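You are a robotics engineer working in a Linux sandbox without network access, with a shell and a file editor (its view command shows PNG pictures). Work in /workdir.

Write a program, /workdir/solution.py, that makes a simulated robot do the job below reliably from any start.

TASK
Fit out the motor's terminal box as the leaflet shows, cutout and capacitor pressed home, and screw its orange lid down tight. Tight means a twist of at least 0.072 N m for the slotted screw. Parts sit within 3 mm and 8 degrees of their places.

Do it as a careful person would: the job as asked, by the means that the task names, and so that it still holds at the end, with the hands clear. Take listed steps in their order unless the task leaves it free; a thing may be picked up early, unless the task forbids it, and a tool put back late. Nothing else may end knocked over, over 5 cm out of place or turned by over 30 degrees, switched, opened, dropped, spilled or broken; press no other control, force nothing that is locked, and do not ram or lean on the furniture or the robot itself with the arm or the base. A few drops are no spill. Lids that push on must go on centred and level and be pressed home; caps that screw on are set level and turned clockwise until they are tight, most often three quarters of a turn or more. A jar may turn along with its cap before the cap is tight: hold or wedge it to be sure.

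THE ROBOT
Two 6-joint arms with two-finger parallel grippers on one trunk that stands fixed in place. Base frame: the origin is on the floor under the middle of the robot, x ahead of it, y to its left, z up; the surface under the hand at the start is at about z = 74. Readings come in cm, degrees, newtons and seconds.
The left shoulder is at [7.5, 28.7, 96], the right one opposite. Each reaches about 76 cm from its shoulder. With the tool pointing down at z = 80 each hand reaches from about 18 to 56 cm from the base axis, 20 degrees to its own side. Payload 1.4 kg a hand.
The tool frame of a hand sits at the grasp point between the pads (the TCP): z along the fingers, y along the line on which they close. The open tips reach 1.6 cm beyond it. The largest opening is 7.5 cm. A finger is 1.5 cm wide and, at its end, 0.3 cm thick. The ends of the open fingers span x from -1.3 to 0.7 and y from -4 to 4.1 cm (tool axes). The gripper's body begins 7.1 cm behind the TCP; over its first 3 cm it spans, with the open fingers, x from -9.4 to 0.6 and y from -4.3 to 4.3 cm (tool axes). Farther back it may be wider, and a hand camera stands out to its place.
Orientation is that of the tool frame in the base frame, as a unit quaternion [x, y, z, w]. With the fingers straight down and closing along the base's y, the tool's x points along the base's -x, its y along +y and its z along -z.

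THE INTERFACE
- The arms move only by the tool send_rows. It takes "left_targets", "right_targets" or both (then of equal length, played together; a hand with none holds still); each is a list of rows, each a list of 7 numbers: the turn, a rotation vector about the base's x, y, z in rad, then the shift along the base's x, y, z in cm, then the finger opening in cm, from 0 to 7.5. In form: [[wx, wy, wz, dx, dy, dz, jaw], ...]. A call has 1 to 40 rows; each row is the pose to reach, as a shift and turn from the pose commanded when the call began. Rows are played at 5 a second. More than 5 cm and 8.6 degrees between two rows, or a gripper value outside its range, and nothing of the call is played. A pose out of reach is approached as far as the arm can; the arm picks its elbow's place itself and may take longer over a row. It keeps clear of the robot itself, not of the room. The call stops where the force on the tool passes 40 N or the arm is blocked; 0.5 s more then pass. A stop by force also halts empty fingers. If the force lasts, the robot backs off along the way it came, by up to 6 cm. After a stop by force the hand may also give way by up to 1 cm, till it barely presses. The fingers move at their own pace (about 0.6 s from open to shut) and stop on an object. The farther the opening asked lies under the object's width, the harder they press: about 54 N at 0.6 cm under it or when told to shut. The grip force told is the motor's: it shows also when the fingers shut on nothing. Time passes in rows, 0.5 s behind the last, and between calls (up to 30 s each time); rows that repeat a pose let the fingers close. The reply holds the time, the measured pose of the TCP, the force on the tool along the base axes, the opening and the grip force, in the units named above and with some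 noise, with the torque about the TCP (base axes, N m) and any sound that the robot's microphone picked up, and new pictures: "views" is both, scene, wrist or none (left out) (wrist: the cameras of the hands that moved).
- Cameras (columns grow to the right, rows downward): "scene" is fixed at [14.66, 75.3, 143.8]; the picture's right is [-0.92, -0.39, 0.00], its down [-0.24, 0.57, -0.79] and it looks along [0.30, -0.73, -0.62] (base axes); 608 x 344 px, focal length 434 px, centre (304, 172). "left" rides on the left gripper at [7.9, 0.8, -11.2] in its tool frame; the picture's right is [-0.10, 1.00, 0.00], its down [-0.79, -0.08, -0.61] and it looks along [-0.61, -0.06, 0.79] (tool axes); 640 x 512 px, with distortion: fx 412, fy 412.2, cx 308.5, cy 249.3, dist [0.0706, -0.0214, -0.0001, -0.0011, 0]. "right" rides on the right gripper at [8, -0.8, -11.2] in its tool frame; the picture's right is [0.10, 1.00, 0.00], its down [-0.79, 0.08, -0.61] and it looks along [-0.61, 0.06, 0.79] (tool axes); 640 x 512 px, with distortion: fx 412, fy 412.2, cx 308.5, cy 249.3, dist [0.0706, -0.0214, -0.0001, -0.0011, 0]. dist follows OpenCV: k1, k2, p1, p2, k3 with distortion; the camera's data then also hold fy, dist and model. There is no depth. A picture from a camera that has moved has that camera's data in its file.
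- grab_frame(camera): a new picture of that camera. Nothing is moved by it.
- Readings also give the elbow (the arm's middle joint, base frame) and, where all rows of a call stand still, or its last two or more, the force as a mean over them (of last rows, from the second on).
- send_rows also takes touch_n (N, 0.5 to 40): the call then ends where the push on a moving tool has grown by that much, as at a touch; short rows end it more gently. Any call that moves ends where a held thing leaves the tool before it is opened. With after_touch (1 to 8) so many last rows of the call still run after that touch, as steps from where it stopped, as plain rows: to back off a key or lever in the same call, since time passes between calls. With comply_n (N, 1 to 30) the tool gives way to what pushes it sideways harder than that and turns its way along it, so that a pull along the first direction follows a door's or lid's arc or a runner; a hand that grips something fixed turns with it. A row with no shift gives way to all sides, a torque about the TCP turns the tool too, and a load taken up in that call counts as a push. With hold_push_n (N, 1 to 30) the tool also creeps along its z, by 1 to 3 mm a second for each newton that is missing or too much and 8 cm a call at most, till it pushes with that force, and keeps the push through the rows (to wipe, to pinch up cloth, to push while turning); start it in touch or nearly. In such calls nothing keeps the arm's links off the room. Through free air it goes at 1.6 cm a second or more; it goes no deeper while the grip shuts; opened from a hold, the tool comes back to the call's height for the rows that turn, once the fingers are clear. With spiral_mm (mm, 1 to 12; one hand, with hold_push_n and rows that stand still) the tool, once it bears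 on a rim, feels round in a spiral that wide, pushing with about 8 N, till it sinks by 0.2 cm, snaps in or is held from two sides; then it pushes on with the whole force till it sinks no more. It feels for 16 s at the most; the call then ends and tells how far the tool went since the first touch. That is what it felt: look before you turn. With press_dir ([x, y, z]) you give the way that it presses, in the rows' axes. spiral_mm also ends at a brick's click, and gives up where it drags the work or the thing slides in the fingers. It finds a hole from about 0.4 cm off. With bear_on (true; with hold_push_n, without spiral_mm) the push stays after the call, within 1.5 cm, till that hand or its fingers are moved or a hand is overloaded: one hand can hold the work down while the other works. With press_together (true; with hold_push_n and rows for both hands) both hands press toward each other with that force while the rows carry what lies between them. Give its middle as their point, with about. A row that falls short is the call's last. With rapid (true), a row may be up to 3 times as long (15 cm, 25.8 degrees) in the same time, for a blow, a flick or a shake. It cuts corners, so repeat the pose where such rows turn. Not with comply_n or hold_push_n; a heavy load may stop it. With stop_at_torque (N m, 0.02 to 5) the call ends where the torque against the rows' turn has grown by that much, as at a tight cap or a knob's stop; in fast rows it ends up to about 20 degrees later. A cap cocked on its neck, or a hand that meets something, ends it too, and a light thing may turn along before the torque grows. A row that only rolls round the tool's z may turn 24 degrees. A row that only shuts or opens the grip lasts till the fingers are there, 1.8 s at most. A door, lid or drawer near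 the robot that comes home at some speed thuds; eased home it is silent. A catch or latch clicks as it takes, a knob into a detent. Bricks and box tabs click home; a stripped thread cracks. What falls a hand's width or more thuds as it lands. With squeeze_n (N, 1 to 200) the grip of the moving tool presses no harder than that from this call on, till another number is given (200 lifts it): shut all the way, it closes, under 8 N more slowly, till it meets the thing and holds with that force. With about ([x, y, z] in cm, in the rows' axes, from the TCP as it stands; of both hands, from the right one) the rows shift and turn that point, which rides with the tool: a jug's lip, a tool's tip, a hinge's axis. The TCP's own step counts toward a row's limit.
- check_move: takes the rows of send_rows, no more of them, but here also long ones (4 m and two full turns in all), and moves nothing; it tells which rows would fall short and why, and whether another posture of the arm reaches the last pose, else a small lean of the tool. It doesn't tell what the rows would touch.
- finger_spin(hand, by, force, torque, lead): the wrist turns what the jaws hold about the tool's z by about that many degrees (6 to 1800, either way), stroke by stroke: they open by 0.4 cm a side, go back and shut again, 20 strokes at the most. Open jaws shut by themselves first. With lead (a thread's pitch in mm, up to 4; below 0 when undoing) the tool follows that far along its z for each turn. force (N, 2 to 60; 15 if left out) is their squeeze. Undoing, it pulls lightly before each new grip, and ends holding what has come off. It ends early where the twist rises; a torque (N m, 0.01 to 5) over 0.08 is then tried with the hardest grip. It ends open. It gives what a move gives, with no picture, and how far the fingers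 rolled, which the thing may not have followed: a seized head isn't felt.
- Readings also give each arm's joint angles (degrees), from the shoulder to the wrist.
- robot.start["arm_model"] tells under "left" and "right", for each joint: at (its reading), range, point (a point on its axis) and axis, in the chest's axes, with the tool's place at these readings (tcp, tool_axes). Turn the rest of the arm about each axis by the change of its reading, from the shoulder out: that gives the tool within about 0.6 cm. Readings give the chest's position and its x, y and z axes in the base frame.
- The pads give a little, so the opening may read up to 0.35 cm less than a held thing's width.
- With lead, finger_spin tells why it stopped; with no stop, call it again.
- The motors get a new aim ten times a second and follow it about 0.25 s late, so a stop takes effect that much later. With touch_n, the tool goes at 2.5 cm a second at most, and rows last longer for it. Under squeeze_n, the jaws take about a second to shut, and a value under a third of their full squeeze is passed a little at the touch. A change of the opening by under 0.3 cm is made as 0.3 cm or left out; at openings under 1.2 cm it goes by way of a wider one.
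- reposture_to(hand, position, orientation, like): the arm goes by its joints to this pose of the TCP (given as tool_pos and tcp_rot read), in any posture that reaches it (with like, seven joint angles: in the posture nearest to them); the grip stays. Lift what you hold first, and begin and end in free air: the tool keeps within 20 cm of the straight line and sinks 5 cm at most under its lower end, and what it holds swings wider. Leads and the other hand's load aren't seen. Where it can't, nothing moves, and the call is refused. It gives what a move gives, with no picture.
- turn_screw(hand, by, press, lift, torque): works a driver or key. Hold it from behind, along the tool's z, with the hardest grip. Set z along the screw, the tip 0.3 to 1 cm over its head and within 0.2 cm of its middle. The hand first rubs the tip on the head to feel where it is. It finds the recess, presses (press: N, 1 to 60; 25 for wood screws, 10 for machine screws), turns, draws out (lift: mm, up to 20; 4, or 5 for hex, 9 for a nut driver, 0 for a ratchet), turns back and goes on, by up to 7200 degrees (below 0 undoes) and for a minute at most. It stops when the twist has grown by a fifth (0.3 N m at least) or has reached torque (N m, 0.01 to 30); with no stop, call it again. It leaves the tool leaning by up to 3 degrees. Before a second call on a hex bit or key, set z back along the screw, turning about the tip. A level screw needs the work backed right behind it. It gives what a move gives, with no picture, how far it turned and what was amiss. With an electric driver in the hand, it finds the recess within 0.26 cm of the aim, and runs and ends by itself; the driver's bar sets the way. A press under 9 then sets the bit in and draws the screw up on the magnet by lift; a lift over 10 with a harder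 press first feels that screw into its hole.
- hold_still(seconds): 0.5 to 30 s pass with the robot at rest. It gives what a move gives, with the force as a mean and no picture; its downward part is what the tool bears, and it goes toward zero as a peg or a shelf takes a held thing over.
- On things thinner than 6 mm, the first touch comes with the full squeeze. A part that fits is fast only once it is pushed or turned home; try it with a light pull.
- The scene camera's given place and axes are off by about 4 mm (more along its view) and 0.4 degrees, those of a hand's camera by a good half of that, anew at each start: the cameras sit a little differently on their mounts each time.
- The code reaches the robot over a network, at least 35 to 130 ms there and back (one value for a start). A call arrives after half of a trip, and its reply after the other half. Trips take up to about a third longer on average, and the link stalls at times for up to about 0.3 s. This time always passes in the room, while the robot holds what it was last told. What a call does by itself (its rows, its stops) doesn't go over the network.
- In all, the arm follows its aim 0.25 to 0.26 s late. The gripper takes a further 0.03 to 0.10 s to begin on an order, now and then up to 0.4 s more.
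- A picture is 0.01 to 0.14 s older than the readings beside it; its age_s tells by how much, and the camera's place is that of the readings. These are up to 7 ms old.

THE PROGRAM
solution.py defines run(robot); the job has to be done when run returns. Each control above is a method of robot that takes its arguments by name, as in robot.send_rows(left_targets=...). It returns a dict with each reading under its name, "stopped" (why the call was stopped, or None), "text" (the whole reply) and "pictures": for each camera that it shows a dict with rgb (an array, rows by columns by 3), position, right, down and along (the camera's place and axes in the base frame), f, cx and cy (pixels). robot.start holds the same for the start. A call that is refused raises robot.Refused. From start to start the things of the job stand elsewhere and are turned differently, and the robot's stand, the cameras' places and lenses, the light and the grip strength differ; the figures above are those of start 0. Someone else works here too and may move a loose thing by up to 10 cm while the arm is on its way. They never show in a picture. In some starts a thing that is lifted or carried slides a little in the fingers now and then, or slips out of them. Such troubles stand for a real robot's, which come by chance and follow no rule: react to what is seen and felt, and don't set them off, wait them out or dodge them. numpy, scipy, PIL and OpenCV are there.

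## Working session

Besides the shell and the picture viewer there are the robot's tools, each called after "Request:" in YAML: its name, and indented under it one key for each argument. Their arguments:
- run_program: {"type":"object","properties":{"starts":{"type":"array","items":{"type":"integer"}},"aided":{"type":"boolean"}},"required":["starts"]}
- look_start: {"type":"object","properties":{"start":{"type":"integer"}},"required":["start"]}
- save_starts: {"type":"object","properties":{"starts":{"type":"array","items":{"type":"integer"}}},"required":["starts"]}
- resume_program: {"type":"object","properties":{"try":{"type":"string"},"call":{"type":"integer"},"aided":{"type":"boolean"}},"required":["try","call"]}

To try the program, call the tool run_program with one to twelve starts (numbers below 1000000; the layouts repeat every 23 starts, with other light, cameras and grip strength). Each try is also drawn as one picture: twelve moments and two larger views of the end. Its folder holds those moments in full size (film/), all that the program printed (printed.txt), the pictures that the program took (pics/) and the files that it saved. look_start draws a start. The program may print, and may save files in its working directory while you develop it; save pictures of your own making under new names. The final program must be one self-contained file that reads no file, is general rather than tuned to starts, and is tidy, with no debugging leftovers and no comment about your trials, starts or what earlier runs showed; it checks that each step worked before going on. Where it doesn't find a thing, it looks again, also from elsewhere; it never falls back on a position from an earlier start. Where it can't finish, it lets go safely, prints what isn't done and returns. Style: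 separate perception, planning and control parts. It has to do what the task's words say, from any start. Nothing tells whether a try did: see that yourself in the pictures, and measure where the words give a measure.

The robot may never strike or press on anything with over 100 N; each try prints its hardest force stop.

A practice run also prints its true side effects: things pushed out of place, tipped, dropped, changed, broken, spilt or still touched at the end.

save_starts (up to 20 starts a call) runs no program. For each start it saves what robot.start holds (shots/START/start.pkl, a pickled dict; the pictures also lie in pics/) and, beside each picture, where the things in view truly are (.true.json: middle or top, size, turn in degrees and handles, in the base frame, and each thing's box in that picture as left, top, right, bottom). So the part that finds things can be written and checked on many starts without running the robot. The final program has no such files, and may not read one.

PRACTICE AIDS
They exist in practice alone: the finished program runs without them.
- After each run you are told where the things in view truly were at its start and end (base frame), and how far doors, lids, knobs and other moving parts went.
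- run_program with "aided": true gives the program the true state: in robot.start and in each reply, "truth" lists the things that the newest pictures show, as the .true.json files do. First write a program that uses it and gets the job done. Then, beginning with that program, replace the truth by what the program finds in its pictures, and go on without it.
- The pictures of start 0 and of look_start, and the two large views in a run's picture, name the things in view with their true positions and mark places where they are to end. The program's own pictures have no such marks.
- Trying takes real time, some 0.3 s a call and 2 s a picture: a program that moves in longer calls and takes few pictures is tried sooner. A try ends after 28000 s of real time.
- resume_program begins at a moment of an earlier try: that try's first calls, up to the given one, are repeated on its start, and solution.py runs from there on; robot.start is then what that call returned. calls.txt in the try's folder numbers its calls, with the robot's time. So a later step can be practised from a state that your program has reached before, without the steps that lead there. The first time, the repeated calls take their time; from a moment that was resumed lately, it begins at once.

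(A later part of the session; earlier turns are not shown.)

View /workdir/tmp/ends096.png

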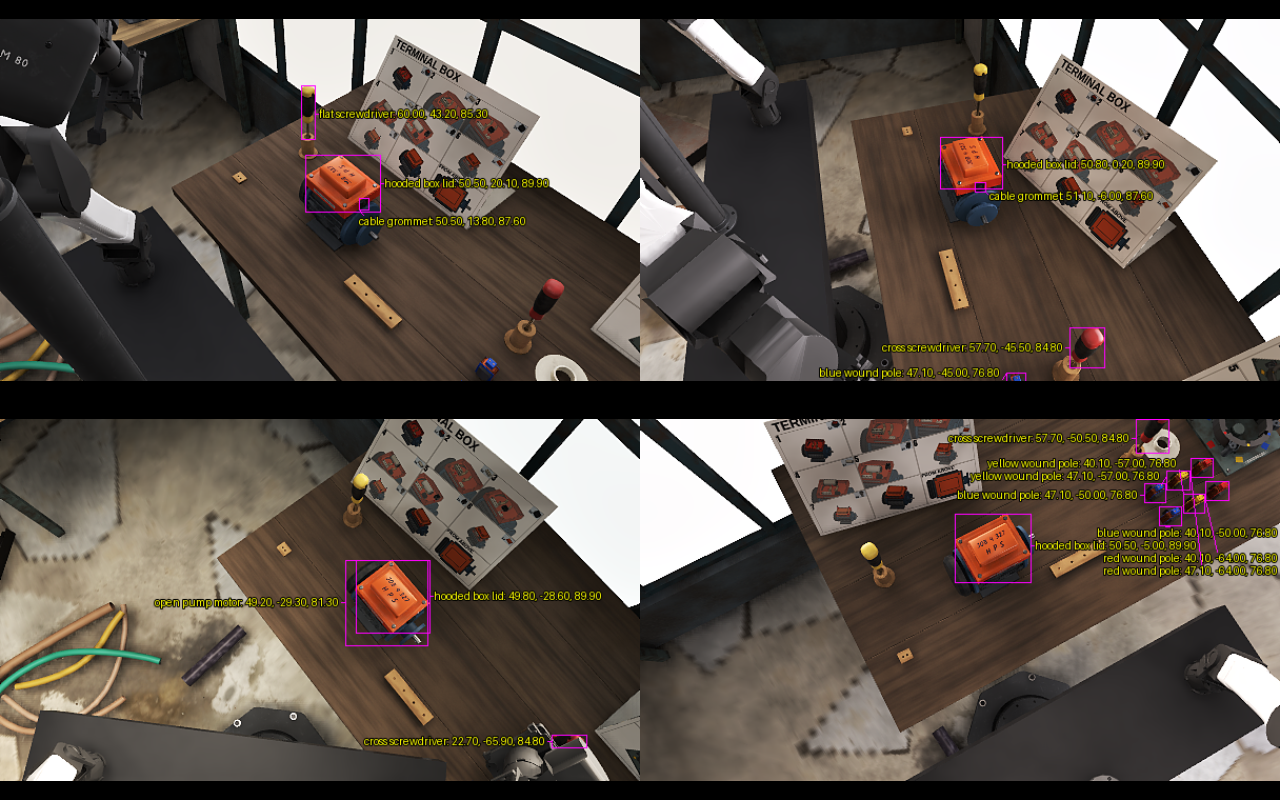

